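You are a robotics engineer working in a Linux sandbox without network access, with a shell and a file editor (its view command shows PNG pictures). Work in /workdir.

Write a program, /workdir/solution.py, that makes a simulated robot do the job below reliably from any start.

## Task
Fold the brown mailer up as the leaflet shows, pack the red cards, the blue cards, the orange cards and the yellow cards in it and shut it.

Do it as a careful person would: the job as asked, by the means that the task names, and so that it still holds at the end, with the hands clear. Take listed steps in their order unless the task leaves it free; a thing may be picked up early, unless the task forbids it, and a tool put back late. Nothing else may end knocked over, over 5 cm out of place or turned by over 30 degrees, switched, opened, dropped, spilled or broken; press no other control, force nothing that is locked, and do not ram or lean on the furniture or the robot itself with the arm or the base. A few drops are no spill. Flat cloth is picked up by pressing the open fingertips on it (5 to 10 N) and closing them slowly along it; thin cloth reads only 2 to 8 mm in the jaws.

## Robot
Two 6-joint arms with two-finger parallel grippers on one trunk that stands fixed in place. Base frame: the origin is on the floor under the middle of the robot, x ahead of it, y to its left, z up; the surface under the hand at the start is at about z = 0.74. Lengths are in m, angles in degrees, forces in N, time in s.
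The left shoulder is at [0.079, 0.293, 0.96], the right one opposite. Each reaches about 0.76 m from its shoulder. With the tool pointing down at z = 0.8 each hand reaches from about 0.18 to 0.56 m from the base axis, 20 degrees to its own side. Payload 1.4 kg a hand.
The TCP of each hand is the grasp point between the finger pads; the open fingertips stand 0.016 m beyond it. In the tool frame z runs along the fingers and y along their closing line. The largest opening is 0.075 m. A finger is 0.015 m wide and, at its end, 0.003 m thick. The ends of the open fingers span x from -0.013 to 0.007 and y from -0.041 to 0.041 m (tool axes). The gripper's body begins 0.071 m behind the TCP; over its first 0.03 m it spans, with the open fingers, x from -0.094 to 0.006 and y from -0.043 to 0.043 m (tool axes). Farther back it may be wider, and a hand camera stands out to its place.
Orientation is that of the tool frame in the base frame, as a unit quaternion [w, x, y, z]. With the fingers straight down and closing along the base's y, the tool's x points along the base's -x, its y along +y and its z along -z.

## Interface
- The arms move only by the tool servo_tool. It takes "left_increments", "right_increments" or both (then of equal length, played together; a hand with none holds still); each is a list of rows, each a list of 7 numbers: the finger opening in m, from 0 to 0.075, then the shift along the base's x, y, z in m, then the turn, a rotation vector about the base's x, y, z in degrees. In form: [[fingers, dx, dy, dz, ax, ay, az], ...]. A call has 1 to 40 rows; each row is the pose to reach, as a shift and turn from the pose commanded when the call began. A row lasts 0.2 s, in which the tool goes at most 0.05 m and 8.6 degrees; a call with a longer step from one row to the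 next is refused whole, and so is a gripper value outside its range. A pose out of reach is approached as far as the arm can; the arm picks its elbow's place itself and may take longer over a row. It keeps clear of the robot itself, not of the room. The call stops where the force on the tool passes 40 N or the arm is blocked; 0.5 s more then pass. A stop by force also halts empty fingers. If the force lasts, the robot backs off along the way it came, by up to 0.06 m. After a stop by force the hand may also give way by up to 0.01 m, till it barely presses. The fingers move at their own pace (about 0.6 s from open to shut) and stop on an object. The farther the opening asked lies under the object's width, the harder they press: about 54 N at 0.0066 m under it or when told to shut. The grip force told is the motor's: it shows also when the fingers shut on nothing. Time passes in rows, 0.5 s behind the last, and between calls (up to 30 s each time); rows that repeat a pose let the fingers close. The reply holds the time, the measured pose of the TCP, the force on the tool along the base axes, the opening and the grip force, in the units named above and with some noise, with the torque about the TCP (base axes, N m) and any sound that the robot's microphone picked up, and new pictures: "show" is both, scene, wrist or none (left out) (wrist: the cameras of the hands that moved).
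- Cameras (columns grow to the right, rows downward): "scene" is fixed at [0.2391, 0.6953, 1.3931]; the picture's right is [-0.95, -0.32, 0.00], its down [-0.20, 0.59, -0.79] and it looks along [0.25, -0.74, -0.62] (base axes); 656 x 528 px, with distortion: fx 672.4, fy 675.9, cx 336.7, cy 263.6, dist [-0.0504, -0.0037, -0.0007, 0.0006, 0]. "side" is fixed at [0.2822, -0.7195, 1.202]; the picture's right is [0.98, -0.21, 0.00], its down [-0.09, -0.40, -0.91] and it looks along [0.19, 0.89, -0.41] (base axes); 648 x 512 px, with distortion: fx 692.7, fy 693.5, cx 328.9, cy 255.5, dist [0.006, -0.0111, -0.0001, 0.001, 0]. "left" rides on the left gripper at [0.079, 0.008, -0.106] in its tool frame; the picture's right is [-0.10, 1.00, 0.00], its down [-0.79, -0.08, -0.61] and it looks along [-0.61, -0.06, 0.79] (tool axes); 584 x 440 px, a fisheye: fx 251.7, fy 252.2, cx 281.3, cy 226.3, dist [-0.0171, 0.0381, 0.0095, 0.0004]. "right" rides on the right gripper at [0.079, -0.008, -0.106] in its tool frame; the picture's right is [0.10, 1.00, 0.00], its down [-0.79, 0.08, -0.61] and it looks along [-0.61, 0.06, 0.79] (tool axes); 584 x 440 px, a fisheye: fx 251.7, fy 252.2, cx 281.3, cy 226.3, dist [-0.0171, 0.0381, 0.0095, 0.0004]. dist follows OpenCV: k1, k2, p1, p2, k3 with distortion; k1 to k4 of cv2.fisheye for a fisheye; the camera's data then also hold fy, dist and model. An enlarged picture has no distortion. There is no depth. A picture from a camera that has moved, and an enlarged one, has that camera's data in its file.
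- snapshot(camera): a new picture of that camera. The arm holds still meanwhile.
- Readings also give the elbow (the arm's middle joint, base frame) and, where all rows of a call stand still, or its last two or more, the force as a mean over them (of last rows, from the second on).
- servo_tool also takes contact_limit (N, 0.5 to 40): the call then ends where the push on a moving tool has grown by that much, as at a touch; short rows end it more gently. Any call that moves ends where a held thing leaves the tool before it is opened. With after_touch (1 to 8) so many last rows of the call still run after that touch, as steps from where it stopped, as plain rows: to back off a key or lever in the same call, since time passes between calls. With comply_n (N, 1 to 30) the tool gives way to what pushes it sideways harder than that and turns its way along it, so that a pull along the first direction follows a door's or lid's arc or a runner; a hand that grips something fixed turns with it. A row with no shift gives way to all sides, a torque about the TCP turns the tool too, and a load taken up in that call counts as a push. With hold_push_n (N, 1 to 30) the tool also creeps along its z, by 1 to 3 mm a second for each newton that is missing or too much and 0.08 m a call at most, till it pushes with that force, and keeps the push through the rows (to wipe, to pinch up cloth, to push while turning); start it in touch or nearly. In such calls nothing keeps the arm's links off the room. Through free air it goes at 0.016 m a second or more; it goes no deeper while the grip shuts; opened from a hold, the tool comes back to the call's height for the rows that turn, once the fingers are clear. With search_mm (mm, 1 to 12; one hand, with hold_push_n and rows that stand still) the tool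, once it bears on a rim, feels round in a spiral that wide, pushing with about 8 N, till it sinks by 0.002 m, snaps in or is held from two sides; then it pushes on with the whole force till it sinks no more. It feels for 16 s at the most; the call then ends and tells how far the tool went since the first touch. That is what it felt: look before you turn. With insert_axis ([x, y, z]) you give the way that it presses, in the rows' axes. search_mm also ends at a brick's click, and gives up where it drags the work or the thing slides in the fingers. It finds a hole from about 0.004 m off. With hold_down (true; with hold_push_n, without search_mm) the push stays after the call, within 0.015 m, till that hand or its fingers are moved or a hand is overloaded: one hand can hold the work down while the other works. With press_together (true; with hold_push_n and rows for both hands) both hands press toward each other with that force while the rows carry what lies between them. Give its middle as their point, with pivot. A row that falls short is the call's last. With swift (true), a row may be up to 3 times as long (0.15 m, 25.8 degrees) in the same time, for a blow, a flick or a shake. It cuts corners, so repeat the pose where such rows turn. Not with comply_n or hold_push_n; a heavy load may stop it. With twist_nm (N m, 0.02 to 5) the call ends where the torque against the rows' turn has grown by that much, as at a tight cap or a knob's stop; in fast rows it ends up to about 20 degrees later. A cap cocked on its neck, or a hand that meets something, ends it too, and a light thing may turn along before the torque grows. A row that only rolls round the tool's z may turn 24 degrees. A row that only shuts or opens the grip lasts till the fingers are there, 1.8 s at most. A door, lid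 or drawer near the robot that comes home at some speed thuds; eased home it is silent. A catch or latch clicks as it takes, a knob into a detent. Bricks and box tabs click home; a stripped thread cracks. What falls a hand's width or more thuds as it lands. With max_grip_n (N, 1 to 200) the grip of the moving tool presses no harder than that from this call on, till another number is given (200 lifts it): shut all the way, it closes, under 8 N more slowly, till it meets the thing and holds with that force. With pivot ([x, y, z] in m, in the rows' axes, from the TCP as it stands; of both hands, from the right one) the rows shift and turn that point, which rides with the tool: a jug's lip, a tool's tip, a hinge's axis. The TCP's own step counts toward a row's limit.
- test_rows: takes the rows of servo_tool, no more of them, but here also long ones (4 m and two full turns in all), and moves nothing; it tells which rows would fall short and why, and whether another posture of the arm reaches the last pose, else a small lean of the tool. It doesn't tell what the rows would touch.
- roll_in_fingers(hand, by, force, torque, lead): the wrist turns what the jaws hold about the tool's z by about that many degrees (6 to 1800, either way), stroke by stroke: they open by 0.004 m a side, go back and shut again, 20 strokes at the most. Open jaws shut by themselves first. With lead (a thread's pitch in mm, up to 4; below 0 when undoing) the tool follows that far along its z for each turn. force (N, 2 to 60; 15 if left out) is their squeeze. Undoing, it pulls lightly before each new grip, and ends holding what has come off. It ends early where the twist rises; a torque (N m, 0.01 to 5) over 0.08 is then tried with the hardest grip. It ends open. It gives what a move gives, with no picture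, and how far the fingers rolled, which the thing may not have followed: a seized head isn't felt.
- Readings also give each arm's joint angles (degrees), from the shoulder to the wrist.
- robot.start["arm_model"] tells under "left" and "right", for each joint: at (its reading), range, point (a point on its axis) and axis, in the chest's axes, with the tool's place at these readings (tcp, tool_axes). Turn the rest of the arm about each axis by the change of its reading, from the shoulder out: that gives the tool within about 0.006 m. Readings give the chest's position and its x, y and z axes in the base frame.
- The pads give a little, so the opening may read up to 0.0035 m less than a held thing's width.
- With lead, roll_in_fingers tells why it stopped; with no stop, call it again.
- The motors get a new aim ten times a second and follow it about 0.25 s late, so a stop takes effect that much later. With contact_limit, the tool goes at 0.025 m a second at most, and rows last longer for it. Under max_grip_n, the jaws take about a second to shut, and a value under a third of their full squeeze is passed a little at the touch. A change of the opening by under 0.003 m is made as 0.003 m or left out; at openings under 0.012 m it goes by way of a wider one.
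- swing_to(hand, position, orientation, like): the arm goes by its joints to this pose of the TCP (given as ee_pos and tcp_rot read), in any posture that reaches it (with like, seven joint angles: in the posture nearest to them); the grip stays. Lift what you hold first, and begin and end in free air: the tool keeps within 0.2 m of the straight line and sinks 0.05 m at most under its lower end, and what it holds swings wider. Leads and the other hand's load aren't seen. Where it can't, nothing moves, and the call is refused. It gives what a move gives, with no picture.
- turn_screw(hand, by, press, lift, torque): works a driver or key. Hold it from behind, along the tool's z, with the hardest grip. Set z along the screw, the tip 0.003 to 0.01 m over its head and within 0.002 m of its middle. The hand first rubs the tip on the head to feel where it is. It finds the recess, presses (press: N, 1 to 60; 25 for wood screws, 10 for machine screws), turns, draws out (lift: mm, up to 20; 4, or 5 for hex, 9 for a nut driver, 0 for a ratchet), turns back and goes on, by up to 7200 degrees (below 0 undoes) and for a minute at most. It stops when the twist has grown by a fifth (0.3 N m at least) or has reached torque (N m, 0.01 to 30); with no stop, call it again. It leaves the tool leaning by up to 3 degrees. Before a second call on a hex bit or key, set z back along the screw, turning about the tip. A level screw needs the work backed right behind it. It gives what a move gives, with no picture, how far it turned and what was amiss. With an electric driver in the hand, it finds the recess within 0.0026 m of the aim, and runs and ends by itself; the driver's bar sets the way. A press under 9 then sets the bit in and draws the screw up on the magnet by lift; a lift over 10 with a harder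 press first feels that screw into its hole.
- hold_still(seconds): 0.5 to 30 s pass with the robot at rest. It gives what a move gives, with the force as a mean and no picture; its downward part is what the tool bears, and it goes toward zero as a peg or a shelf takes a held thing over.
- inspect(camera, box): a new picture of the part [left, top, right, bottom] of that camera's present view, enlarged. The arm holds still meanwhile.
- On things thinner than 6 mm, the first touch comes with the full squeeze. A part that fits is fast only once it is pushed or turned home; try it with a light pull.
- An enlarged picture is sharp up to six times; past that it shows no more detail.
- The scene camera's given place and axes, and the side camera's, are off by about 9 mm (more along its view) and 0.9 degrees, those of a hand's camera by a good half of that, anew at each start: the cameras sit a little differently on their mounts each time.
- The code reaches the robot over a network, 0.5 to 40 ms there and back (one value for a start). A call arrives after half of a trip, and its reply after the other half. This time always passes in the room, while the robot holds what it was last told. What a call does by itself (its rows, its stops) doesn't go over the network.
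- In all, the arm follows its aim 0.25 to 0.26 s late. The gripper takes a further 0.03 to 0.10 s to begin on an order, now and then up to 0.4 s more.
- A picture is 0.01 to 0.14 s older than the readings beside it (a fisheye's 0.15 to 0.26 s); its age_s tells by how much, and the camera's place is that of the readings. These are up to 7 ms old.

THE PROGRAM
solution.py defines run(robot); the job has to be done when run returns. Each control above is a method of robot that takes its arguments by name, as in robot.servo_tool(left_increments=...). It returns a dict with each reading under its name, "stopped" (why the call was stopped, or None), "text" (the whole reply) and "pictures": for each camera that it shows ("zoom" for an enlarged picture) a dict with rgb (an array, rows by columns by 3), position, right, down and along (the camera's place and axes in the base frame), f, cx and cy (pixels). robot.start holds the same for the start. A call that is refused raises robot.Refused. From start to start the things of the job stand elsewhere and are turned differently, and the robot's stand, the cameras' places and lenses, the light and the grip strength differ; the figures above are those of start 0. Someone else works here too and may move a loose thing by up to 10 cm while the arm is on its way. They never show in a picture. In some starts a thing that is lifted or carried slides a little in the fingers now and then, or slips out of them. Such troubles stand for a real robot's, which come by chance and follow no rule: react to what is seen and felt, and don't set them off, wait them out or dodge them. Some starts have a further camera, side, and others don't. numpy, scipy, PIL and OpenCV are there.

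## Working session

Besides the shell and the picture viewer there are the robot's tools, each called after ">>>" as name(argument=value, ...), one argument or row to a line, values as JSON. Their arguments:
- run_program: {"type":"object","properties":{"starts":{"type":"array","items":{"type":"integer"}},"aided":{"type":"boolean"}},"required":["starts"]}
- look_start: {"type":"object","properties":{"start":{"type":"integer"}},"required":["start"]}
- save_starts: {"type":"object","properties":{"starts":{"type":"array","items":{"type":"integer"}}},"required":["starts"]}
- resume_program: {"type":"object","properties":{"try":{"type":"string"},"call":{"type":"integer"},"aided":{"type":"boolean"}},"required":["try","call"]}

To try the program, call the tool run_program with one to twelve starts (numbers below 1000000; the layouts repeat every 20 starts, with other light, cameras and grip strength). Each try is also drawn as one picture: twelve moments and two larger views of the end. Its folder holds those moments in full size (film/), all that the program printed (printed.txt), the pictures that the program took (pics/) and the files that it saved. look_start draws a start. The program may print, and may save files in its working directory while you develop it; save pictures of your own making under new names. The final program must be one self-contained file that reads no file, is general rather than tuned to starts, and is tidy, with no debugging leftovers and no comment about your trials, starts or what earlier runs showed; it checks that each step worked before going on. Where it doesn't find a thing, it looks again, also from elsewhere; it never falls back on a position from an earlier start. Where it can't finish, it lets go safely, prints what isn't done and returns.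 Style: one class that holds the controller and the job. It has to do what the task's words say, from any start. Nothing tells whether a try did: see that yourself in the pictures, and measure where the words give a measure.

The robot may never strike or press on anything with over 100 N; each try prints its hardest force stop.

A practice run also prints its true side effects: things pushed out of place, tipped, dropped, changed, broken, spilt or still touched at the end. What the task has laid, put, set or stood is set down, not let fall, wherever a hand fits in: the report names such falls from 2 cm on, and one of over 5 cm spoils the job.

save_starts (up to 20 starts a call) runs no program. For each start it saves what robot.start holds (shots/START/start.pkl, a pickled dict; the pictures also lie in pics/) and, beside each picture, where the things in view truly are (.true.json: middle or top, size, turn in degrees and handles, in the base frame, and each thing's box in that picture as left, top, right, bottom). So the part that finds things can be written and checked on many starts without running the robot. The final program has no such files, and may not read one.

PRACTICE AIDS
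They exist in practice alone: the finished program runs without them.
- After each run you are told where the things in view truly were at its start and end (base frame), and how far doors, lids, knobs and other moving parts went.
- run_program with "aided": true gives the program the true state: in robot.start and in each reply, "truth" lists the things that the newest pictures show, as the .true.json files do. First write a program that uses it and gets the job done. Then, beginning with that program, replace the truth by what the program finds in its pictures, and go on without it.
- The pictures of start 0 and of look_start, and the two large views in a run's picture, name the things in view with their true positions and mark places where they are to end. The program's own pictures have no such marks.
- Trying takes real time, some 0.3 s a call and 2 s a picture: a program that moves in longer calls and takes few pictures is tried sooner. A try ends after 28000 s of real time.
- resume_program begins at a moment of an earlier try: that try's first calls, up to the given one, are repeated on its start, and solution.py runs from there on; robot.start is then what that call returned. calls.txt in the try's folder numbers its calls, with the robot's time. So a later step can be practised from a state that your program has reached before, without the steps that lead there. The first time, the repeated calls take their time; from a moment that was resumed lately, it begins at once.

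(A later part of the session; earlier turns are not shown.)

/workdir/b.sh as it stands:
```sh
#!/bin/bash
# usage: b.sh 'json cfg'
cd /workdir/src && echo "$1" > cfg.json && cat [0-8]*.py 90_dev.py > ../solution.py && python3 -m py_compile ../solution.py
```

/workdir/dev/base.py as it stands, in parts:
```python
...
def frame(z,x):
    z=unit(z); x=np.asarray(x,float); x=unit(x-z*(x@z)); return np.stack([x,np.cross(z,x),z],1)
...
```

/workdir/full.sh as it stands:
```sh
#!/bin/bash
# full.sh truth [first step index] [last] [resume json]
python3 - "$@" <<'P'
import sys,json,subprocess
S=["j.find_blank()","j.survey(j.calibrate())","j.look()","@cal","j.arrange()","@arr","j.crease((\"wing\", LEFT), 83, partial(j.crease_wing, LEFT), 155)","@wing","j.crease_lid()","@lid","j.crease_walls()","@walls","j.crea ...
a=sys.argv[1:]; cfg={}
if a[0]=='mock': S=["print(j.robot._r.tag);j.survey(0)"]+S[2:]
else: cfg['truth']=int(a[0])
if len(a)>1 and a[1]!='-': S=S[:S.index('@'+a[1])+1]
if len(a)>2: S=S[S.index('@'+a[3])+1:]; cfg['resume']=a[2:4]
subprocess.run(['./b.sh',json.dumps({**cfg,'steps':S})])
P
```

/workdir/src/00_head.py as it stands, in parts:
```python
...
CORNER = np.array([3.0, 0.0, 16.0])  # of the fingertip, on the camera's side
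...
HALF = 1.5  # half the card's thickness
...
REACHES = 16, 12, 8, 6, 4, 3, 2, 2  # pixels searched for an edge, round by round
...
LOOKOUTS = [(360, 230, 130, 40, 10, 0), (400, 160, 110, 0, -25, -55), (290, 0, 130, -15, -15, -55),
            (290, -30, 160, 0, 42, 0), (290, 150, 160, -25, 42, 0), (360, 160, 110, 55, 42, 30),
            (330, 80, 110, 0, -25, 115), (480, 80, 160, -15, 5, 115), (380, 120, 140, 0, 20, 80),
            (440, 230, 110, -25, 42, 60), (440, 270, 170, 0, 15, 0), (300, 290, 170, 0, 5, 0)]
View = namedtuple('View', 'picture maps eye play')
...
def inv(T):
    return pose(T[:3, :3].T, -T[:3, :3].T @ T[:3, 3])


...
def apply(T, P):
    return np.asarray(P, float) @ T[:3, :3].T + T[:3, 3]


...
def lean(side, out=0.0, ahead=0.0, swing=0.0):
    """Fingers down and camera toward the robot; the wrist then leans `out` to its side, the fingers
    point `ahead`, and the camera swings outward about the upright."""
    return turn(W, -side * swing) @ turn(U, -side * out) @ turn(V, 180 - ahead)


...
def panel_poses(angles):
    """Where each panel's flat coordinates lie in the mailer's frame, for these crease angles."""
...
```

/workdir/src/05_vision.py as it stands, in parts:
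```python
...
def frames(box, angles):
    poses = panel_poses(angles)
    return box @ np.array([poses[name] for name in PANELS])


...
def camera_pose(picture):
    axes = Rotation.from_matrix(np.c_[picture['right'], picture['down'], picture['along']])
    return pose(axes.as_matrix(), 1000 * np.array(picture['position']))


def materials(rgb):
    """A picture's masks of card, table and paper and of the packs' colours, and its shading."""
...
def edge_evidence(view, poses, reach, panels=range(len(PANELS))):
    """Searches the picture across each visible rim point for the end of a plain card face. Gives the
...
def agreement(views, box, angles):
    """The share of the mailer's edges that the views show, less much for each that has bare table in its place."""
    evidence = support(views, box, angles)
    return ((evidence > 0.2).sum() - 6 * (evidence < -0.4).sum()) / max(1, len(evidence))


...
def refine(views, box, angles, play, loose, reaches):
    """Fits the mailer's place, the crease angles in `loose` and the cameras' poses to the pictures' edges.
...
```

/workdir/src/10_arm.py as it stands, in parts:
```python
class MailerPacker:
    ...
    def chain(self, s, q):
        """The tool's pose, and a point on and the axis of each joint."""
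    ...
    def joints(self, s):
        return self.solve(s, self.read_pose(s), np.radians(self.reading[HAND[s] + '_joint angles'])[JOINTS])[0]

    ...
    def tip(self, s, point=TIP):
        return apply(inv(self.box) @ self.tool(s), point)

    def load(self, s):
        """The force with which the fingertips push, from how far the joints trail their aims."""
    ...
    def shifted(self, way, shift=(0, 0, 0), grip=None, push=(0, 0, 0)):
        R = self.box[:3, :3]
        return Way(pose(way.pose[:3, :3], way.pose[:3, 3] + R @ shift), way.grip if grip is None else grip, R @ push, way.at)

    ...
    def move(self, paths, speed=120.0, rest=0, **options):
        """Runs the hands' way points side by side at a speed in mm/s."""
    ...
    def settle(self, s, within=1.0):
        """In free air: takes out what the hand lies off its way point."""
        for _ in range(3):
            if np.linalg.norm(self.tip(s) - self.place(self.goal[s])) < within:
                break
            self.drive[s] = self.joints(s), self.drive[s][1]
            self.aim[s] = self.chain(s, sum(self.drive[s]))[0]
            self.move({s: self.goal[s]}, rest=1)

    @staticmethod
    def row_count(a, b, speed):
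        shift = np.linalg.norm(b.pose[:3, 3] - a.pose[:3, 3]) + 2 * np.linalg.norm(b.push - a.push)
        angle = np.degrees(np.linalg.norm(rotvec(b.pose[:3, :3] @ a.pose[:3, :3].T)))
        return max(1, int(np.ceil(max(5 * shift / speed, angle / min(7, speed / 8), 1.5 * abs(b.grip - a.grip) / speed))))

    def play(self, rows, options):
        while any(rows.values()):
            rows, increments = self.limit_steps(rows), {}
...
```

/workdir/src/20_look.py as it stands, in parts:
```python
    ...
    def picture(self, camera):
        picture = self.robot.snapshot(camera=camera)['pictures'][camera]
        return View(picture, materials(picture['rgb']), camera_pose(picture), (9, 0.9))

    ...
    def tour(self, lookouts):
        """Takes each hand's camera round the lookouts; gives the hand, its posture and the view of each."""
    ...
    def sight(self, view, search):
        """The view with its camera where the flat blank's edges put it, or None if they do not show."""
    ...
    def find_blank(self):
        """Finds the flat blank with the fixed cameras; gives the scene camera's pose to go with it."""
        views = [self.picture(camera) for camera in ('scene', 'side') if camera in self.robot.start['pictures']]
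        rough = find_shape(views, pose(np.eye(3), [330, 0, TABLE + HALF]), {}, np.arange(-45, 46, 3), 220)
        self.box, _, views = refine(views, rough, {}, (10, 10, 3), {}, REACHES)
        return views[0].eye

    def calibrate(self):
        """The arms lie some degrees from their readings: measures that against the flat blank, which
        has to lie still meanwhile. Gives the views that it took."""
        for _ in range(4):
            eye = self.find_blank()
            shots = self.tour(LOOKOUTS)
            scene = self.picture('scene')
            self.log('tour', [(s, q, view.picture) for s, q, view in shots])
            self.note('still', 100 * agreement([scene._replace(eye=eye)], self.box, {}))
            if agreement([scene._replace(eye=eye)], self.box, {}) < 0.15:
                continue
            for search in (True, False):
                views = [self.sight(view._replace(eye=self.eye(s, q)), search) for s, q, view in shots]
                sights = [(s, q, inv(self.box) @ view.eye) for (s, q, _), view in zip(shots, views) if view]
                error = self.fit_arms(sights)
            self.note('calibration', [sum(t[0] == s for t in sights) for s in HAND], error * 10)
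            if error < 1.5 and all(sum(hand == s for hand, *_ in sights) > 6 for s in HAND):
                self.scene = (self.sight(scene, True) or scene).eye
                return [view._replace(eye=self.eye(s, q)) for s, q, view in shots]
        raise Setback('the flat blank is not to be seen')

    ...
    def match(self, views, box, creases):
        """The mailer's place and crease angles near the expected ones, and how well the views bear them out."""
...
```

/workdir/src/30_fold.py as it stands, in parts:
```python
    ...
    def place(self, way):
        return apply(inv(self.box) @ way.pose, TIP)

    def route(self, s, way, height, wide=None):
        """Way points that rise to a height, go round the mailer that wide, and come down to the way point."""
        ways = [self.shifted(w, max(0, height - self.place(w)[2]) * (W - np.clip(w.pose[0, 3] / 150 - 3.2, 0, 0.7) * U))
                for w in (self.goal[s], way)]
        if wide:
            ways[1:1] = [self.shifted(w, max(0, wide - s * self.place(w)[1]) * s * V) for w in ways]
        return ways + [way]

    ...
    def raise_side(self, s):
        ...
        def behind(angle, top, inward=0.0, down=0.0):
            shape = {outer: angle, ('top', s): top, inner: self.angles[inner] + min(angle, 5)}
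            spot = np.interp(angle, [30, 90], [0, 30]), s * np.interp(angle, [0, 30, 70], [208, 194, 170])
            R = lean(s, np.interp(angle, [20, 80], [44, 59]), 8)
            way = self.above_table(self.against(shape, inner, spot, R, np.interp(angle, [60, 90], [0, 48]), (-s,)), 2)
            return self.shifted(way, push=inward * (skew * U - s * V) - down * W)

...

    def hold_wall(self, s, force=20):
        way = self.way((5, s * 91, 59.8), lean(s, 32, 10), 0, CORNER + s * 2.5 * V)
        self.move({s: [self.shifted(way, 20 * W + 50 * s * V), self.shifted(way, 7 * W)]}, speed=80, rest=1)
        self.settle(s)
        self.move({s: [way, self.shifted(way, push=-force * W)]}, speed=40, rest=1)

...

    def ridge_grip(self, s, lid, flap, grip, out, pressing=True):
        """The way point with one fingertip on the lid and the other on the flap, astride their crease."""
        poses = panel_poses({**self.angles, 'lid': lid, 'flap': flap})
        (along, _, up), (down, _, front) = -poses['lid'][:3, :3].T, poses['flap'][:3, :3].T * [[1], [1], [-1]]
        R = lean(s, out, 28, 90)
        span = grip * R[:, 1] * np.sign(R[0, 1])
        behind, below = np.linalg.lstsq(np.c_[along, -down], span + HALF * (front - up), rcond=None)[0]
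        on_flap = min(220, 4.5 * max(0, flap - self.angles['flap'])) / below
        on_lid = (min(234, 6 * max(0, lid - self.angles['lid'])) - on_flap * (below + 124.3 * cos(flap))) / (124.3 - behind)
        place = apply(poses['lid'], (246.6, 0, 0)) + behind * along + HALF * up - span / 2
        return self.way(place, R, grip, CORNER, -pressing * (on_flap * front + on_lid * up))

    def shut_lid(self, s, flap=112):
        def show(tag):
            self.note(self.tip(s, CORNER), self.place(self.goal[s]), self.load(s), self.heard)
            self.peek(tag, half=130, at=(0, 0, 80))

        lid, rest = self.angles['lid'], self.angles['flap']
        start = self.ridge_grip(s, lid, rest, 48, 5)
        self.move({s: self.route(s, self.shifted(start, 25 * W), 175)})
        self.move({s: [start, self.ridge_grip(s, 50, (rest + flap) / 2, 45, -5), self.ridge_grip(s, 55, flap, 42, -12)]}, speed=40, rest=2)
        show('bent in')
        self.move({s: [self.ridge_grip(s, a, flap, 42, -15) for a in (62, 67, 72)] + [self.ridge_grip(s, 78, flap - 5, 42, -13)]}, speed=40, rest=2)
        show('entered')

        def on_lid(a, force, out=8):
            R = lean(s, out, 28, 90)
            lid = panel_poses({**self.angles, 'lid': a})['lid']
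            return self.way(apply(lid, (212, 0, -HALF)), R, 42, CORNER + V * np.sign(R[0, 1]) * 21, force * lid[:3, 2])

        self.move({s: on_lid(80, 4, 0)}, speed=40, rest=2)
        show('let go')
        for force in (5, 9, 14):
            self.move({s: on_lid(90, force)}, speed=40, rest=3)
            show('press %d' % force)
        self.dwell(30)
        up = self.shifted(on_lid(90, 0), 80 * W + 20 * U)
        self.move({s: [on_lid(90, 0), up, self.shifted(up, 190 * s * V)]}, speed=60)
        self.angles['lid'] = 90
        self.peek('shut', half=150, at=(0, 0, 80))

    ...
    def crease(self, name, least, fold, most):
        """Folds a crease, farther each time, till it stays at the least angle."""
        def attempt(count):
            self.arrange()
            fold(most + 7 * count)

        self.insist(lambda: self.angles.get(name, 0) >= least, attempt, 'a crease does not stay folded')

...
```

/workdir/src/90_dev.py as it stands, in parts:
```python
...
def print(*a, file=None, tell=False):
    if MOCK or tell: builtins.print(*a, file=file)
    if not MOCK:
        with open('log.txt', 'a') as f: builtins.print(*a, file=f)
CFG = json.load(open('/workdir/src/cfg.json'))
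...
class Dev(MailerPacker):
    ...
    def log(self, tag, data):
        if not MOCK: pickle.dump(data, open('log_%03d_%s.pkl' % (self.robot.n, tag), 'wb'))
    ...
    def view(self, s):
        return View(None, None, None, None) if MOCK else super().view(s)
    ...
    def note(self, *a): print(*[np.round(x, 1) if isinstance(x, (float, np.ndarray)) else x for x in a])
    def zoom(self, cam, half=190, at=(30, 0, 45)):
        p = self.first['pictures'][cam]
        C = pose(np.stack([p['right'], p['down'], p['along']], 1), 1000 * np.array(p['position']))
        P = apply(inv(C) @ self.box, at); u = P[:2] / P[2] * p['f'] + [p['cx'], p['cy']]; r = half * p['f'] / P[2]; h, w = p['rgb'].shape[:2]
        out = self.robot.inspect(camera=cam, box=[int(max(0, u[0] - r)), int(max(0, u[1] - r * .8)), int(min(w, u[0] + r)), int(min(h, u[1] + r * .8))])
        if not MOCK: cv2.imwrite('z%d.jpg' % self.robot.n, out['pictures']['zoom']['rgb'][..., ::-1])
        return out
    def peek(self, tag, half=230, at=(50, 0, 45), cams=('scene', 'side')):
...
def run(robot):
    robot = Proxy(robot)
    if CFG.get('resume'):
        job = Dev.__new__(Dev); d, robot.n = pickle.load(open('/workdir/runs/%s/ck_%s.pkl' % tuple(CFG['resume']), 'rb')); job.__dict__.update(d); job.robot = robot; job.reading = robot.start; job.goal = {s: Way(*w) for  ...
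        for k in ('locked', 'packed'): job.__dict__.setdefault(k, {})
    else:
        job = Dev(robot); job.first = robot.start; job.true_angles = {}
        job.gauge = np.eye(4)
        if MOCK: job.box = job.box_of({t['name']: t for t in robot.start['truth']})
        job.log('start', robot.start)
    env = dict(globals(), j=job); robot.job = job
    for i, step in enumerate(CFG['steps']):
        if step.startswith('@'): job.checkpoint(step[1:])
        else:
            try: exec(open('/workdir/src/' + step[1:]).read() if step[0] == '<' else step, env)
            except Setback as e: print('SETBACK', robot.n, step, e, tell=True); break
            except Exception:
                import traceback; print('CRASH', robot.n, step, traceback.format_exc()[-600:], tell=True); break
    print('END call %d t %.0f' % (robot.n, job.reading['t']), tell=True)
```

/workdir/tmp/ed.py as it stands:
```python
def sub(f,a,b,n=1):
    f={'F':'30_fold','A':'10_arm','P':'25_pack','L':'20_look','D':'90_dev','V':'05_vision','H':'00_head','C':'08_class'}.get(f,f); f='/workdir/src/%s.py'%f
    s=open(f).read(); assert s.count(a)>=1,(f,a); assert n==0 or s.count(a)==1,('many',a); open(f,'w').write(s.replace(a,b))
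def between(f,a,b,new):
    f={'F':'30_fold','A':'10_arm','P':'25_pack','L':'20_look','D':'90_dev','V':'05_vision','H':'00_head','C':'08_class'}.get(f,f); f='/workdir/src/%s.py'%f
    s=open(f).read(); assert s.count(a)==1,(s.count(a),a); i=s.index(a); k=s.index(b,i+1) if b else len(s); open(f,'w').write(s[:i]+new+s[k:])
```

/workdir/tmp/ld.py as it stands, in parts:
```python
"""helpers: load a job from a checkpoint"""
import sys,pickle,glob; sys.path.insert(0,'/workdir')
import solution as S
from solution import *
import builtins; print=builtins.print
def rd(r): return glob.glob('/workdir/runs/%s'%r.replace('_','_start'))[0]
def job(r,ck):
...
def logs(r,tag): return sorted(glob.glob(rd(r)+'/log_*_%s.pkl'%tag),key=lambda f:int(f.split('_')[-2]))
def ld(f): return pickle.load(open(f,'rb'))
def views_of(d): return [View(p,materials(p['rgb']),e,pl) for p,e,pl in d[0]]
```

View /workdir/tmp/m1.png

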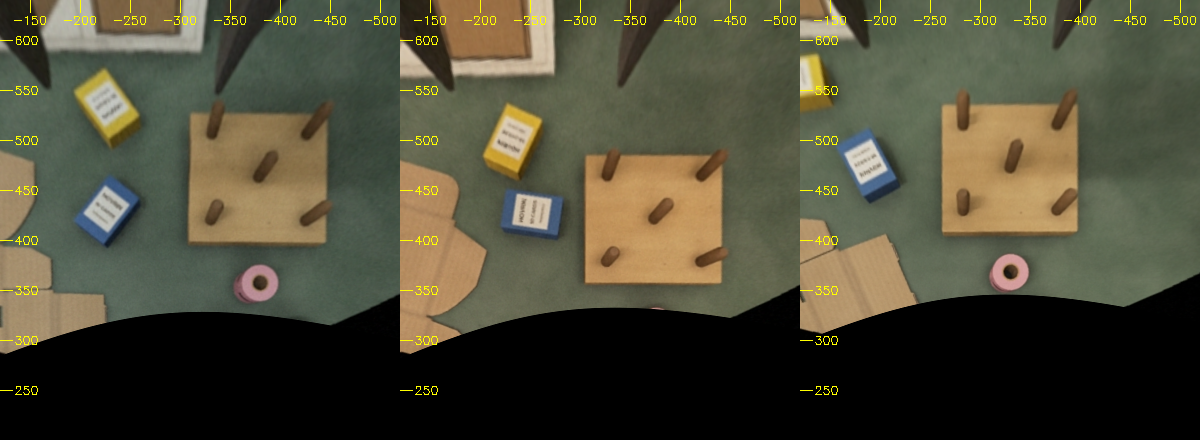

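```bash
cd /workdir; for k in 8 3 0; do echo "=== $k"; sed -n '/checkpoint packed/,$p' runs/094_start$k/log.txt | head -36 | cut -c1-200; done; grep -E "^(inside|pick)" runs/094_start[038]/log.txt | cut -c10-200 | grep yellow
```

```text
=== 8
== checkpoint packed call 790
  B lid -63/0.0(-4,-1) -52/0.3(-6,-3) -42/0.7(-8,-3) -31/1.0(-10,-3) -17/0.8(-12,-3) -4/0.8(-8,-4) 8/0.6(-3,-2) 16/0.5(-2,-3) 22/0.5(-1,-2) 27/0.7(0,-2)
#809 t1309 raised: lid 26 wL 90 off [0.4 2. ] 0.3 tilt 0
#817 look 0.29 at [396.  32.] -22 err [ 0.2 -1.4] 0.1 wL 90(+4) lid 4 iR 86(+4)
#827 look 0.33 at [396.  33.] -22 err [ 0.2 -1. ] 0.2 lid 3(+2)
  B lid 11/0.2(-0,-1) 23/0.3(0,-1) 35/0.8(-1,-1) 47/1.5(-1,-2) 58/1.4(-2,-3) 65/1.5(-1,-2) 71/1.5(-0,-2) 77/1.2(-1,-1)
#839 t1339 pressed: lid 76 off [-0.2  1. ] -0.2 tilt 0
#846 look 0.34 at [397.  33.] -22 err [ 1.  -0.2] 0.2 flap 73 lid 29(+2)
[-24.7   0.4 104.8] [-26.3   5.3 106.9] [ 4.  -0.3 -4. ] ['click', 'click']
#850 t1385 bent in: flap 111 lid 57 off [-0.8 -0. ] -0.2 tilt 0
[-20.5  -0.3  80.7] [-37.8   5.3  75. ] [ 6.5  0.6 -6.1] ['click', 'click']
#853 t1388 entered: flap 128 lid 72 off [-0.8  0. ] -0.2 tilt 0
[-30.3  -0.4  88.7] [-45.1   5.3  78.2] [-2.6  2.6 -9.6] ['click', 'click']
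#856 t1390 let go: flap 121 lid 65 off [-0.8  0. ] -0.2 tilt 0
[-27.8  -1.   91. ] [-46.1   5.3  65.5] [ -2.2   6.1 -17.6] ['click', 'click']
#859 t1391 press 5: flap 116 off [-0.8  0. ] -0.2 tilt 0
[-27.7  -2.   86.2] [-46.1   5.3  65.5] [ -2.2   5.1 -20.2] ['click', 'click']
#862 t1392 press 9: flap 114 lid 70 off [-0.8  0. ] -0.2 tilt 0
[-28.9  -2.7  77.4] [-46.1   5.3  65.5] [ -2.    3.1 -22.2] ['click', 'click']
#865 t1394 press 14: flap 108 lid 78 off [-0.8  0. ] -0.2 tilt 0
#869 t1430 shut: flap 72 lid 32 off [-0.3  0.5] -0.0 tilt 0
#878 look 0.33 at [397.  33.] -21 err [ 0.7 -0.7] 0.1 lid 33 iR 86(+4)
#888 look 0.30 at [397.  32.] -21 err [ 1.1 -1.7] 0.0 lid 32(+1)
[-23.6  -0.3 102.8] [-26.3   5.3 106.9] [ 3.6 -0.7 -2.8] ['click', 'click']
#892 t1484 bent in: flap 115 lid 58 off [-1.   1.9] 0.1 tilt 0
[-20.3  -0.5  81.3] [-37.8   5.3  75. ] [ 6.3  0.8 -6.4] ['click', 'click']
#895 t1487 entered: flap 127 lid 73 off [-0.9  1.7] 0.2 tilt 0
[-28.1  -1.2  90.6] [-45.1   5.3  78.2] [ -2.8   3.2 -10.5] ['click', 'click']
#898 t1488 let go: flap 123 lid 63 off [-0.9  1.7] 0.2 tilt 0
[-29.1  -1.7  88.8] [-46.1   5.3  65.5] [ -2.1   5.7 -17. ] ['click', 'click']
#901 t1490 press 5: flap 113 lid 68 off [-0.9  1.5] 0.0 tilt 0
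[-30.   -2.5  83.4] [-46.1   5.3  65.5] [ -2.    4.5 -19.3] ['click', 'click']
#904 t1491 press 9: flap 110 lid 72 off [-1.   1.7] -0.0 tilt 0
[-31.1  -3.7  73.4] [-46.1   5.3  65.5] [ -1.9   2.4 -20.7] ['click', 'click']
#907 t1493 press 14: flap 104 lid 81 off [-1.   1.7] -0.0 tilt 0
#911 t1529 shut: flap 98 lid 77 off [-0.6  1.9] -0.2 tilt 0
=== 3
== checkpoint packed call 746
  B lid -61/0.3(-2,-0) -50/0.6(-5,-1) -38/0.8(-7,-1) -25/1.0(-8,-2) -12/1.1(-9,-3) 2/0.8(-2,-0) 12/0.6(-2,-2) 18/0.6(-2,-1) 23/0.5(-2,-1) 27/1.1(-2,-2)
#765 t1296 raised: flap 63 iL 88 lid 26 off [-0.1  2.3] -0.3 tilt 0
#773 look 0.33 at [396. -49.] -22 err [ 0.2 -1.5] -0.3 lid 5 iR 86(+4)
#781 look 0.36 at [396. -48.] -22 err [0.2 0.2] 0.1 lid 4(+1)
  B lid 10/0.4(1,-0) 22/0.4(-1,-0) 33/1.1(-1,-1) 45/1.2(-1,-1) 56/1.5(-0,-1) 65/1.0(-0,-3) 69/1.1(-2,0) 74/0.7(-2,1)
#793 t1325 pressed: lid 72 off [ 0.1 -0.4] 0.1 tilt 0
#800 look 0.39 at [396. -46.] -22 err [-0.2  1.6] 0.0 flap 45 lid 26(+0)
[-20.7  -1.3 100.8] [-26.3   5.3 106.9] [ 3.6 -1.  -2. ] ['click', 'click']
#804 t1370 bent in: flap 118 lid 57 off [ 0.1 -1.6] -0.0 tilt 0
[-7.  -3.8 81.2] [-37.8   5.3  75. ] [ 7.6  0.8 -4.4] ['click', 'click']
#807 t1373 entered: flap 133 lid 71 off [ 6.5 -1.6] 3.0 tilt 0
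[-16.9  -0.3  91.6] [-45.1   5.3  78.2] [ -3.5   4.4 -10.6] ['click', 'click']
#810 t1375 let go: flap 130 lid 58 off [ 6.5 -1.5] 3.0 tilt 0
[-11.2   0.1  95.7] [-46.1   5.3  65.5] [ -1.7   9.7 -21.2] ['click', 'click']
#813 t1377 press 5:  off [ 6.5 -1.5] 3.0 tilt 0
[-11.2  -1.1  92.6] [-46.1   5.3  65.5] [ -1.4   9.4 -24.3] ['click', 'click']
#816 t1378 press 9: lid 60 off [ 6.5 -1.5] 3.0 tilt 0
[-12.3  -3.3  84.9] [-46.1   5.3  65.5] [ -1.3   7.7 -26.2] ['click', 'click']
#819 t1380 press 14: flap 128 lid 64 off [ 6.8 -1.4] 3.2 tilt 0
NOTE 821 ['stopped in row 8 (right hand): the held thing left the tool; the commanded pose is now the measured one']
#824 t1418 shut: flap 76 lid 26 wL 96 off [ 7.4 -1.4] 2.5 tilt 0
#833 look 0.31 at [402. -51.] -20 err [-0.4 -0.9] 0.1 wL 96(-5) lid 30 iR 86(+4)
#843 look 0.36 at [402. -52.] -20 err [ 0.4 -1.3] -0.3 wL 96(-4) lid 26(+4)
[-30.8 -20.8  92.7] [-26.3   5.3 106.9] [ 5.7  2.3 -3.7] ['click', 'click']
#847 t1472 bent in: flap 85 lid 71 off [37.1  7.7] 22.4 tilt 0
[  7.5 -25.5  76. ] [-37.8   5.3  75. ] [ 4.   2.8 -2.3] ['click', 'click']
#850 t1475 entered: back 88 flap 78 lid 78 off [66.4 23.9] 40.7 tilt 0
[-57.1 -16.4  59.5] [-45.1   5.3  78.2] [-0.  -0.2  0.5] ['click', 'click']
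#853 t1476 let go: lid 46 off [66.4 23.9] 40.7 tilt 0
[-55.6 -15.3  48.2] [-46.1   5.3  65.5] [ 0.5 -0.1 -0.7] ['click', 'click']
#856 t1478 press 5: flap 89 off [66.4 23.9] 40.7 tilt 0
[-61.6 -28.   37. ] [-46.1   5.3  65.5] [ 0.8 -0.2 -0.9] ['click', 'click']
#859 t1480 press 9: lid 52 off [66.4 23.9] 40.7 tilt 0
[-69.2 -47.5  21.6] [-46.1   5.3  65.5] [ 0.9 -0.3  0. ] ['click', 'click']
#862 t1481 press 14: lid 58 off [66.4 23.9] 40.7 tilt 0
=== 0
== checkpoint packed call 1021
  B lid -63/0.1(-3,2) -51/0.4(-3,1) -38/0.7(-5,0) -25/0.7(-6,-0) -12/0.7(-7,-3) 1/0.6(0,-1) 10/0.6(1,-1) 16/0.6(1,-0) 22/0.5(0,-1) 26/1.3(1,-1)
#1040 t1723 raised: flap 64 iL 88 lid 26 wL 89 off [ 1.  -0.4] 0.7 tilt 0
#1048 look 0.24 at [396. -15.] -22 err [ 0.4 -0.8] -0.3 flap 64(+6) lid 4 iR 99(-9) tR 80(+10)
#1057 look 0.37 at [397. -14.] -22 err [0.7 0.4] -0.3 lid 3(+2)
  B lid 10/0.5(2,1) 23/0.4(0,-0) 33/1.1(1,-0) 47/0.8(-0,-0) 56/1.0(-0,0) 62/0.7(-1,1) 66/0.5(-2,2) 68/1.1(-3,4) 72/1.5(-1,1) 76/1.7(-1,0)
#1071 t1754 pressed: lid 75 off [-0.5 -0.1] 0.3 tilt 0
#1078 look 0.43 at [396. -13.] -22 err [-0.   0.8] -0.3 flap 64 lid 28(+2)
[-19.1   0.4 104.4] [-26.3   5.3 106.9] [ 4.  -0.5 -3.3] ['click', 'click']
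#1082 t1800 bent in: flap 119 lid 55 off [ 0.1 -0.8] 0.4 tilt 0
[-11.1  -1.   84.6] [-37.8   5.3  75. ] [ 7.6  1.4 -6.8] ['click', 'click']
#1085 t1803 entered: flap 135 lid 69 off [ 0.1 -0.8] 0.4 tilt 0
[-26.    3.3  91.5] [-45.1   5.3  78.2] [ -2.6   3.1 -10.4] ['click', 'click']
#1088 t1805 let go: flap 125 lid 61 off [-1.  -0.4] -0.3 tilt 0
[-22.7   2.3  94.7] [-46.1   5.3  65.5] [ -1.6   7.8 -19.9] ['click', 'click']
#1091 t1807 press 5: flap 123 off [-1.  -0.4] -0.3 tilt 0
[-22.3   1.5  92. ] [-46.1   5.3  65.5] [ -1.5   7.3 -23.1] ['click', 'click']
#1094 t1808 press 9: lid 64 off [-1.  -0.4] -0.3 tilt 0
[-22.   -0.4  83.8] [-46.1   5.3  65.5] [ -1.6   5.7 -25.1] ['click', 'click']
#1097 t1810 press 14: lid 69 off [-1.  -0.4] -0.3 tilt 0
#1101 t1846 shut: flap 78 lid 28 off [-0.3 -0.1] -0.4 tilt 0
#1110 look 0.27 at [397. -14.] -22 err [0.8 0. ] 0.1 flap 78(-14) lid 30 iR 99(-9) tR 80(+10)
#1119 look 0.33 at [397. -11.] -22 err [0.3 2.8] 0.0 lid 28(+2)
[-15.8  -1.9 104. ] [-26.3   5.3 106.9] [ 3.3 -0.3 -3.1] ['click', 'click']
#1123 t1899 bent in: flap 124 lid 52 off [-0.3 -2.8] -0.0 tilt 0
[-8.6 -2.3 83.7] [-37.8   5.3  75. ] [ 6.9  1.2 -6.1] ['click', 'click']
#1126 t1902 entered: flap 137 lid 67 off [ 0.  -2.9] 0.3 tilt 0
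[-16.6  -0.6  94.4] [-45.1   5.3  78.2] [ -3.7   4.5 -11.7] ['click', 'click']
#1129 t1904 let go: lid 53 off [ 0.  -2.9] 0.3 tilt 0
[-12.2  -0.2  98.6] [-46.1   5.3  65.5] [ -2.5   9.2 -21.5] ['click', 'click']
#1132 t1905 press 5: lid 50 off [ 0.4 -2.7] 0.4 tilt 0
[-11.4  -0.8  97.1] [-46.1   5.3  65.5] [ -2.3   9.1 -25.2] ['click', 'click']
#1135 t1907 press 9:  off [ 0.4 -2.7] 0.4 tilt 0
[-11.5  -3.3  89.6] [-46.1   5.3  65.5] [ -2.1   7.7 -27.8] ['click', 'click']
#1138 t1908 press 14: lid 55 off [ 0.  -2.6] 0.1 tilt 0
NOTE 1140 ['stopped in row 7 (right hand): the held thing left the tool; the commanded pose is now the measured one']
start0/log.txt:pick yellow -1 22 [1.2 1.3]
start0/log.txt:inside ('red', [35.0, 38.0], 1) ('blue', [36.0, -36.0], -1) ('orange', [-27.0, 35.0], 1) ('yellow', [-27.0, -36.0], 0)
start3/log.txt:pick yellow -1 22 [ 3.4 -1.1]
start3/log.txt:inside ('red', [34.0, 38.0], 0) ('blue', [35.0, -38.0], 0) ('orange', [-25.0, 40.0], 0) ('yellow', [-23.0, -39.0], 0)
start8/log.txt:pick yellow -1 22 [ 0.4 -0.1]
start8/log.txt:inside ('red', [35.0, 33.0], -1) ('blue', [35.0, -40.0], 0) ('orange', [-25.0, 37.0], -1) ('yellow', [-25.0, -38.0], -1)
```

```bash
cd /workdir; grep -E "look|gauge|calib|still" runs/094_start1/log.txt | cut -c1-120 | sed -n '1,7p;22,60p'; python3 - <<'E'
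import sys; sys.path.insert(0,'/workdir/tmp')
from ld import *
j=job('094_1','side1'); out=[]
for f in logs('094_1','look')[-2:]:
    d=ld(f); vs=views_of(d); j.angles=d[2]; j.locked.update({k:90 for k in d[2] if d[2][k]==90})
    fit=j.match(vs,d[1],d[3]); print(f[-20:],fit.score,(fit.box-d[1])[:2,3],[round(agreement([v],fit.box,fit.angles),2) for v in vs])
    row=[]
    for v in vs:
        im=v.picture['rgb'].copy(); i,fl,at,n,e=edge_evidence(v,frames(fit.box,fit.angles),1)
        for p,x in zip(at,e.max(1)): cv2.circle(im,tuple(np.int32(p)),1,(0,255,0) if x>.2 else (255,0,0) if x<-.4 else (0,0,255),-1)
        row.append(cv2.resize(im,(584,440)))
    out.append(np.hstack(row))
cv2.imwrite('tmp/m1.png',out[0][...,::-1])
E
```

```text
still 32.7
calibration [12, 11] 6.0
gauge [-7.5 -1.8  0. ] 0.3 near [275. -10.]
#62 look 0.59 at [231.  -0.] -17 err [0.8 0.3] -0.4 
#82 look 0.59 at [231.  -0.] -17 err [0.8 0.3] -0.4 
#91 look 0.59 at [231.  -0.] -17 err [0.9 0.3] -0.4 
#113 look 0.60 at [231.  -0.] -17 err [0.8 0.4] -0.4 
#407 look 0.23 at [405.  -9.] 0 err [-1.7 -1.3] -0.4 front 88 feR -9(+4) feL -9(+9)
#423 look 0.49 at [407.  -8.] 0 err [ 0.4 -2.3] -0.4 feL -9(+9) iL 14(-1)
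#438 look 0.51 at [406.  -8.] 0 err [ 0.3 -2.2] -0.5 feL -9(+9) iR 12(+2)
#465 look 0.52 at [406.  -8.] -0 err [ 0.3 -2.2] -0.6 lid -73 front 85 feL 82(+2)
#490 look 0.53 at [406.  -8.] -0 err [ 0.5 -2.6] -0.6 lid -73 front 80 feL 88(+2)
#523 look 0.56 at [407.  -8.] -0 err [ 0.8 -2.5] -0.5 back 67 lid -73 beL 89(+3)
#552 look 0.56 at [407.  -8.] -0 err [ 0.8 -2.4] -0.6 lid -74 front 81 feR 88(+2)
#584 look 0.56 at [408.  -8.] -0 err [ 1.4 -2.1] -0.7 back 63 lid -72 beR 85(+2)
#602 look 0.48 at [413. -11.] 1 err [ 4.1 -3.7] -0.7 front 86(+1)
#652 look 0.42 at [414. -14.] -0 err [ 3.  -2.9] -0.3 lid -73 iR 85(+5) tR 95(-5)
rt1/log_696_look.pkl -0.3773987206823028 [ 2.2 -0.9] [np.float64(0.34), np.float64(0.3), np.float64(-1.42)]
rt1/log_700_look.pkl -0.2919847328244275 [3.6 0.3] [np.float64(0.39), np.float64(0.37), np.float64(-1.45)]
```

View /workdir/tmp/m1.png

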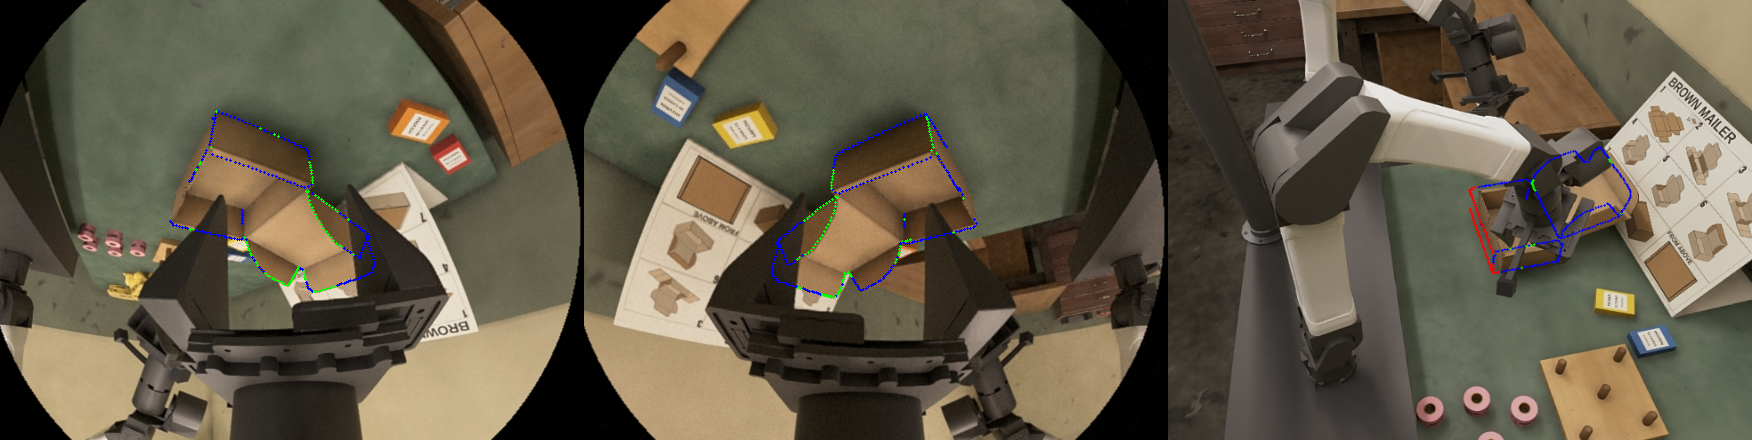

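```bash
cd /workdir; cat > tmp/sc.py <<'E'
import sys; sys.path.insert(0,'/workdir/tmp')
from ld import *
for r in ['094_%d'%k for k in (0,1,3,4,5,6,7,8)]+['089_2']:
    j=job(r,'cal'); L=logs(r,'look'); st=ld(logs(r,'start')[0])
    D=[(views_of(ld(f))[-1],ld(f.replace('look','truth'))) for f in L[:26:2] if glob.glob(f.replace('look','truth'))]
    p=st['pictures']['scene']; v0=View(p,materials(p['rgb']),camera_pose(p),(9,.9)); box=ld(logs(r,'map')[0])['box']
    v1=D[0][0]._replace(eye=camera_pose(p),play=(9,.9))
    cands={'used':j.scene}
    for n,v in (('start',v0),('park',v1)):
        a=j.sight(v,True) if 1 else None
        j.box=box; a=j.sight(v,True); cands[n+'S']=a.eye if a else None
        cands[n+'R']=refine([v._replace(play=(12,1.1))],box,{},(.01,)*3,{},(24,20)+REACHES)[2][0].eye
    print(r,' '.join('%s %s'%(n,'-' if e is None else '%.2f'%np.mean([agreement([v._replace(eye=e)],t[0],t[1]) for v,t in D])) for n,e in cands.items()), 'raw' if np.allclose(j.scene,camera_pose(p)) else '')
E
time python3 tmp/sc.py
```

```text
Traceback (most recent call last):
  File "/workdir/tmp/sc.py", line 7, in <module>
    v1=D[0][0]._replace(eye=camera_pose(p),play=(9,.9))
       ~^^^
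IndexError: list index out of range

real	0m0.382s
user	0m0.511s
sys	0m0.045s
```

```bash
cd /workdir; cat >> tmp/ld.py <<'E'
def pairs(r):
    num=lambda f:int(f.split('_')[-2]); T=logs(r,'truth')
    return [(f,t) for f in logs(r,'look') for t in T if 0<num(t)-num(f)<=2]
E
sed -i "s/^    D=\[.*/    D=[(views_of(ld(f))[-1],ld(t)) for f,t in pairs(r)[:26:2]]/" tmp/sc.py; time python3 tmp/sc.py
```

```text
094_0 used 0.64 startS 0.65 startR 0.65 parkS 0.65 parkR 0.65 
094_1 used -0.63 startS 0.56 startR 0.56 parkS 0.56 parkR 0.56 raw
094_3 used 0.66 startS 0.66 startR 0.66 parkS 0.66 parkR 0.66 
094_4 used 0.88 startS 0.88 startR 0.88 parkS 0.88 parkR 0.88 
094_5 used 0.72 startS 0.72 startR 0.72 parkS 0.72 parkR 0.72 
094_6 used 0.71 startS 0.71 startR 0.71 parkS 0.71 parkR 0.71 
094_7 used 0.70 startS 0.70 startR 0.70 parkS 0.70 parkR 0.70 
094_8 used 0.67 startS 0.67 startR 0.67 parkS 0.67 parkR 0.67 
089_2 used 0.75 startS 0.75 startR 0.76 parkS 0.76 parkR 0.76 
real	0m13.707s
user	0m13.415s
sys	0m0.348s
```

```bash
cd /workdir; cat tmp/ed.py; python3 - <<'E'
import sys; sys.path.insert(0,'tmp'); from ed import *
sub('L','''gives the scene camera's pose to go with it."""''','''gives the scene camera's pose in its frame."""''')
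sub('L','        return views[0].eye\n','        return inv(self.box) @ views[0].eye\n')
between('L',"            eye = self.find_blank()","            for search in",'''            scene = self.find_blank()
            shots = self.tour(LOOKOUTS)
            self.log('tour', [(s, q, view.picture) for s, q, view in shots])
            still = agreement([self.picture('scene')._replace(eye=self.box @ scene)], self.box, {})
            self.note('still', 100 * still)
            if still < 0.1:
                continue
''')
sub('L',"self.scene = (self.sight(scene, True) or scene).eye","self.scene = self.box @ scene")
between('A','''        """In free air: takes out''',"    @staticmethod",'''        """Takes out what the hand lies off its way point, unless something holds it off."""
        def off():
            return np.linalg.norm(self.tip(s) - self.place(self.goal[s]))

        for _ in range(3):
            before, asked = off(), self.aim[s]
            if before < within:
                break
            self.drive[s] = self.joints(s), self.drive[s][1]
            self.aim[s] = reached = self.chain(s, sum(self.drive[s]))[0]
            self.move({s: self.goal[s]}, rest=1)
            self.note('settle', before, off()) if before > 2 else 0
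            if off() > max(2, 0.7 * before):
                self.aim[s] = asked @ inv(reached) @ self.aim[s]
                break

''')
sub('F',"s * np.interp(angle, [0, 30, 70], [208, 194, 170])","s * np.interp(angle, [0, 30, 70], [206, 194, 170])")
sub('F',"np.interp(angle, [20, 80], [44, 59]), 8)","np.interp(angle, [0, 20, 80], [32, 44, 59]), 8)")
between('F',"    def ridge_grip","        def on_lid",'''    def ridge_grip(self, s, lid, flap, grip, out):
        """The way point with one fingertip on the lid and the other on the flap, astride their crease."""
        poses = panel_poses({**self.angles, 'lid': lid, 'flap': flap})
        (along, _, up), (down, _, front) = -poses['lid'][:3, :3].T, poses['flap'][:3, :3].T * [[1], [1], [-1]]
        R = lean(s, out, 28, 90)
        span = grip * R[:, 1] * np.sign(R[0, 1])
        behind, _ = np.linalg.lstsq(np.c_[along, -down], span + HALF * (front - up), rcond=None)[0]
        return self.way(apply(poses['lid'], (246.6, 0, 0)) + behind * along + HALF * up - span / 2, R, grip, CORNER)

    def follow(self, s, ways, most):
        """Goes through way points against a force: at each, the soft arm pushes as hard as it was pushed back."""
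        for way in ways:
            for _ in range(4):
                push = self.load(s) * (1, 0, 1)
                self.move({s: self.shifted(way, push=push * most / max(most, np.linalg.norm(push)))}, speed=40)
                if np.linalg.norm((self.tip(s) - self.place(way))[::2]) < 4:
                    break

    def shut_lid(self, s, flap=112):
        def show(tag):
            self.note(self.tip(s) - self.place(self.goal[s]), self.load(s))
            self.peek(tag, half=130, at=(0, 0, 80))

        start = self.ridge_grip(s, self.angles['lid'], self.angles['flap'], 50, 5)
        self.move({s: self.route(s, self.shifted(start, 25 * W), 175)})
        self.move({s: start}, speed=40)
        self.follow(s, [self.ridge_grip(s, *stage) for stage in ((45, 75, 47, 0), (50, 90, 45, -5), (54, 102, 43, -10), (57, flap, 42, -13))], 11)
        show('bent in')
        self.follow(s, [self.ridge_grip(s, a, flap, 42, -15) for a in (63, 68)], 11)
        show('at wall')
        self.follow(s, [self.ridge_grip(s, *stage) for stage in ((73, 106, 42, -15), (77, 98, 42, -13), (79, 88, 44, -9))], 11)
        show('entered')

''')
sub('F',"return self.way(apply(lid, (212, 0, -HALF)), R, 42, CORNER + V * np.sign(R[0, 1]) * 21, force * lid[:3, 2])","return self.way(apply(lid, (209, 0, -HALF)), R, 60, CORNER + V * np.sign(R[0, 1]) * 30, force * lid[:3, 2])")
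sub('F',"def on_lid(a, force, out=8):","def on_lid(a, force, out=3):")
sub('F',"on_lid(80, 4, 0)","on_lid(80, 4, -5)")
sub('F',"def hold_wall(self, s, force=20):","def hold_wall(self, s, force=24):")
sub('D',"""        job = Dev.__new__(Dev); d, robot.n = pickle.load(open('/workdir/runs/%s/ck_%s.pkl' % tuple(CFG['resume']), 'rb')); job.__dict__""","""        ck, (d, robot.n) = min(((c, pickle.load(open('/workdir/runs/%s/ck_%s.pkl' % (r, c), 'rb'))) for r, c in CFG['resume']), key=lambda x: abs(x[1][0]['reading']['t'] - robot.start['t']))
        CFG['steps'] = CFG['steps'][CFG['steps'].index('@' + ck) + 1:]
        job = Dev.__new__(Dev); job.__dict__""")
E
sed -i "s/^if len(a)>2: .*/if len(a)>2: cfg['resume']=[[x.split(':')[0].replace('_','_start'),x.split(':')[1]] for x in a[2:]]/" full.sh; ./full.sh 1 - 094_3:packed 094_8:packed 094_0:packed; grep -n "def settle" -A18 src/10_arm.py
```

```text
def sub(f,a,b,n=1):
    f={'F':'30_fold','A':'10_arm','P':'25_pack','L':'20_look','D':'90_dev','V':'05_vision','H':'00_head','C':'08_class'}.get(f,f); f='/workdir/src/%s.py'%f
    s=open(f).read(); assert s.count(a)>=1,(f,a); assert n==0 or s.count(a)==1,('many',a); open(f,'w').write(s.replace(a,b))
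def between(f,a,b,new):
    f={'F':'30_fold','A':'10_arm','P':'25_pack','L':'20_look','D':'90_dev','V':'05_vision','H':'00_head','C':'08_class'}.get(f,f); f='/workdir/src/%s.py'%f
    s=open(f).read(); assert s.count(a)==1,(s.count(a),a); i=s.index(a); k=s.index(b,i+1) if b else len(s); open(f,'w').write(s[:i]+new+s[k:])
127:    def settle(self, s, within=1.0):
128-        """Takes out what the hand lies off its way point, unless something holds it off."""
129-        def off():
130-            return np.linalg.norm(self.tip(s) - self.place(self.goal[s]))
131-
132-        for _ in range(3):
133-            before, asked = off(), self.aim[s]
134-            if before < within:
135-                break
136-            self.drive[s] = self.joints(s), self.drive[s][1]
137-            self.aim[s] = reached = self.chain(s, sum(self.drive[s]))[0]
138-            self.move({s: self.goal[s]}, rest=1)
139-            self.note('settle', before, off()) if before > 2 else 0
140-            if off() > max(2, 0.7 * before):
141-                self.aim[s] = asked @ inv(reached) @ self.aim[s]
142-                break
143-
144-    @staticmethod
145-    def row_count(a, b, speed):
```

>>> resume_program(
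  try="094_start3",
  call=746,
  aided=true,
)

```text
start 3: the program ran to its end; ended at 1468 s after 106 calls; force stops 0; side effects: none; picture: runs/095_start3/film.png
truly, at the start (base frame, m): brown mailer middle [0.303, -0.045, 0.741], turned -98.0 degrees; red cards middle [0.448, 0.149, 0.749], turned -9.0 degrees; brown mailer inside top [0.307, -0.046, 0.743], turned -98.0 degrees; blue cards middle [0.426, -0.285, 0.749], turned -38.0 degrees; orange cards middle [0.575, 0.106, 0.749], turned -124.0 degrees; yellow cards middle [0.56, -0.302, 0.749], turned 21.0 degrees; pink ticket roll middle [0.238, -0.483, 0.755], turned -65.0 degrees; pink ticket roll middle [0.31, -0.482, 0.755], turned -15.0 degrees; pink ticket roll middle [0.234, -0.41, 0.755], turned -90.0 degrees; pink ticket roll middle [0.306, -0.408, 0.755], turned -40.0 degrees; pink ticket roll middle [0.372, -0.438, 0.755], turned 10.0 degrees; peg stand middle [0.497, -0.44, 0.767], turned -90.0 degrees; brown mailer left inner wall middle [0.328, 0.14, 0.741], turned to 0.0 degrees (shut 90.0, open 0.0); brown mailer right inner wall middle [0.278, -0.23, 0.741], turned to 0.0 degrees (shut 90.0, open 0.0); brown mailer right wall top middle [0.282, -0.199, 0.741], turned to 0.0 degrees (shut 90.0, open 0.0); brown mailer left wall top middle [0.324, 0.108, 0.741], turned to 0.0 degrees (shut 90.0, open 0.0)
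truly, at the end (base frame, m): brown mailer middle [0.41, -0.054, 0.741], turned -112.0 degrees; red cards middle [0.454, -0.031, 0.752], turned -22.0 degrees; brown mailer inside top [0.414, -0.056, 0.743], turned -112.0 degrees; blue cards middle [0.428, -0.102, 0.752], turned -21.0 degrees; orange cards middle [0.4, -0.007, 0.752], turned 158.0 degrees; yellow cards middle [0.374, -0.082, 0.752], turned 159.0 degrees; brown mailer left wall top middle [0.445, 0.029, 0.799], turned to 91.1 degrees (shut 90.0, open 0.0); brown mailer left outer wall middle [0.446, 0.032, 0.771], turned to 89.5 degrees (shut 90.0, open 0.0); brown mailer left lid wing middle [0.441, 0.022, 0.776], turned to 90.0 degrees (shut 90.0, open 0.0); brown mailer right wall top middle [0.376, -0.138, 0.799], turned to 93.4 degrees (shut 90.0, open 0.0); brown mailer left inner wall middle [0.443, 0.026, 0.771], turned to 88.2 degrees (shut 90.0, open 0.0); brown mailer right back ear middle [0.408, -0.151, 0.769], turned to 89.6 degrees (shut 90.0, open 0.0); brown mailer left front ear middle [0.411, 0.043, 0.77], turned to 89.6 degrees (shut 90.0, open 0.0); brown mailer left back ear middle [0.477, 0.016, 0.769], turned to 89.6 degrees (shut 90.0, open 0.0); brown mailer right outer wall middle [0.375, -0.141, 0.771], turned to 89.5 degrees (shut 90.0, open 0.0); brown mailer right lid wing middle [0.379, -0.128, 0.776], turned to 94.4 degrees (shut 90.0, open 0.0)
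truly, parts that move: brown mailer left inner wall turns from 90 (shut) to 0 (open) degrees: 0 at the start, -0.4 to 108.8 on the way, 88.2 at the end; brown mailer right inner wall turns from 90 (shut) to 0 (open) degrees: 0 at the start, 0 to 110.5 on the way, 85.8 at the end; brown mailer right wall top turns from 90 (shut) to 0 (open) degrees: 0 at the start, -0.5 to 97.4 on the way, 93.4 at the end; brown mailer left wall top turns from 90 (shut) to 0 (open) degrees: 0 at the start, 0 to 96.5 on the way, 91.1 at the end; brown mailer right outer wall turns from 90 (shut) to 0 (open) degrees: 0 at the start, -0.1 to 90.3 on the way, 89.5 at the end; brown mailer left outer wall turns from 90 (shut) to 0 (open) degrees: 0 at the start, -0.1 to 90.1 on the way, 89.5 at the end; brown mailer left back ear turns from 90 (shut) to 0 (open) degrees: 0 at the start, -5.5 to 145.1 on the way, 89.6 at the end; brown mailer left front ear turns from 90 (shut) to 0 (open) degrees: -0 at the start, -17.9 to 151 on the way, 89.6 at the end
SETBACK 852 j.close_box() the mailer is not to be seen
END call 852 t 1468
```

```bash
cd /workdir; head -40 $(ls -d runs/* | tail -1)/log.txt | cut -c1-170
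```

```text
  B lid -62/0.4(-1,-1) -50/0.6(-5,-1) -38/0.9(-8,-2) -26/1.1(-9,-2) -12/1.1(-9,-3) 1/0.9(-2,-0) 11/0.7(-1,-1) 17/0.7(-1,-1) 24/0.6(-2,-2) 27/1.1(-2,-2)
#765 t1296 raised: flap 61 iL 88 lid 27 off [1.  2.5] 0.2 tilt 0
#773 look 0.35 at [396. -49.] -22 err [-0.  -1.6] -0.2 lid 5 iR 86(+4)
#783 look 0.34 at [397. -48.] -22 err [ 0.2 -0.2] -0.2 lid 4(+1)
  B lid 10/0.4(1,-0) 21/0.6(1,0) 33/0.9(-0,-1) 45/1.1(-1,-1) 55/1.2(-1,-0) 63/0.5(-1,-1) 65/1.1(-2,4) 68/1.4(-1,1) 74/1.8(-2,-2)
#796 t1328 pressed: flap 61 lid 72 off [-0.2  0.1] 0.2 tilt 0
#803 look 0.36 at [396. -47.] -22 err [-0.9  1. ] -0.1 flap 50 lid 26(-0)
[-1.1 -3.3 -1.7] [ 3.4  0.5 -2. ]
#814 t1379 bent in: flap 106 lid 61 off [ 1.  -0.9] 0.1 tilt 0
[ 3.7 -3.6  0.2] [ 3.2  0.7 -2.7]
#818 t1380 at wall: flap 113 lid 68 off [ 1.  -0.9] 0.1 tilt 0
[ 2.  -2.3 -0.9] [-0.4  0.3 -2.4]
#825 t1384 entered: flap 99 lid 78 off [ 1.  -0.9] 0.1 tilt 0
[-0.  -5.4 -6.5] [-1.4 -0.6 -1.5]
#828 t1386 let go: flap 96 lid 83 off [ 1.  -0.9] 0.1 tilt 0
[ 2.7 -6.2 -3.4] [-0.7  0.8 -4.8]
#831 t1387 press 5: flap 89 lid 91 off [ 1.  -0.9] 0.1 tilt 0
[ 2.4 -6.9 -4.4] [-0.6  0.6 -8.7]
#834 t1389 press 9:  off [ 1.  -0.9] 0.1 tilt 0
[ 2.1 -8.4 -5.6] [ -0.5   0.6 -13.8]
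#837 t1390 press 14:  off [ 1.  -0.9] 0.1 tilt 0
#841 t1427 shut:  off [ 0.9 -1. ] 0.1 tilt 0
SETBACK 852 j.close_box() the mailer is not to be seen
END call 852 t 1468
```

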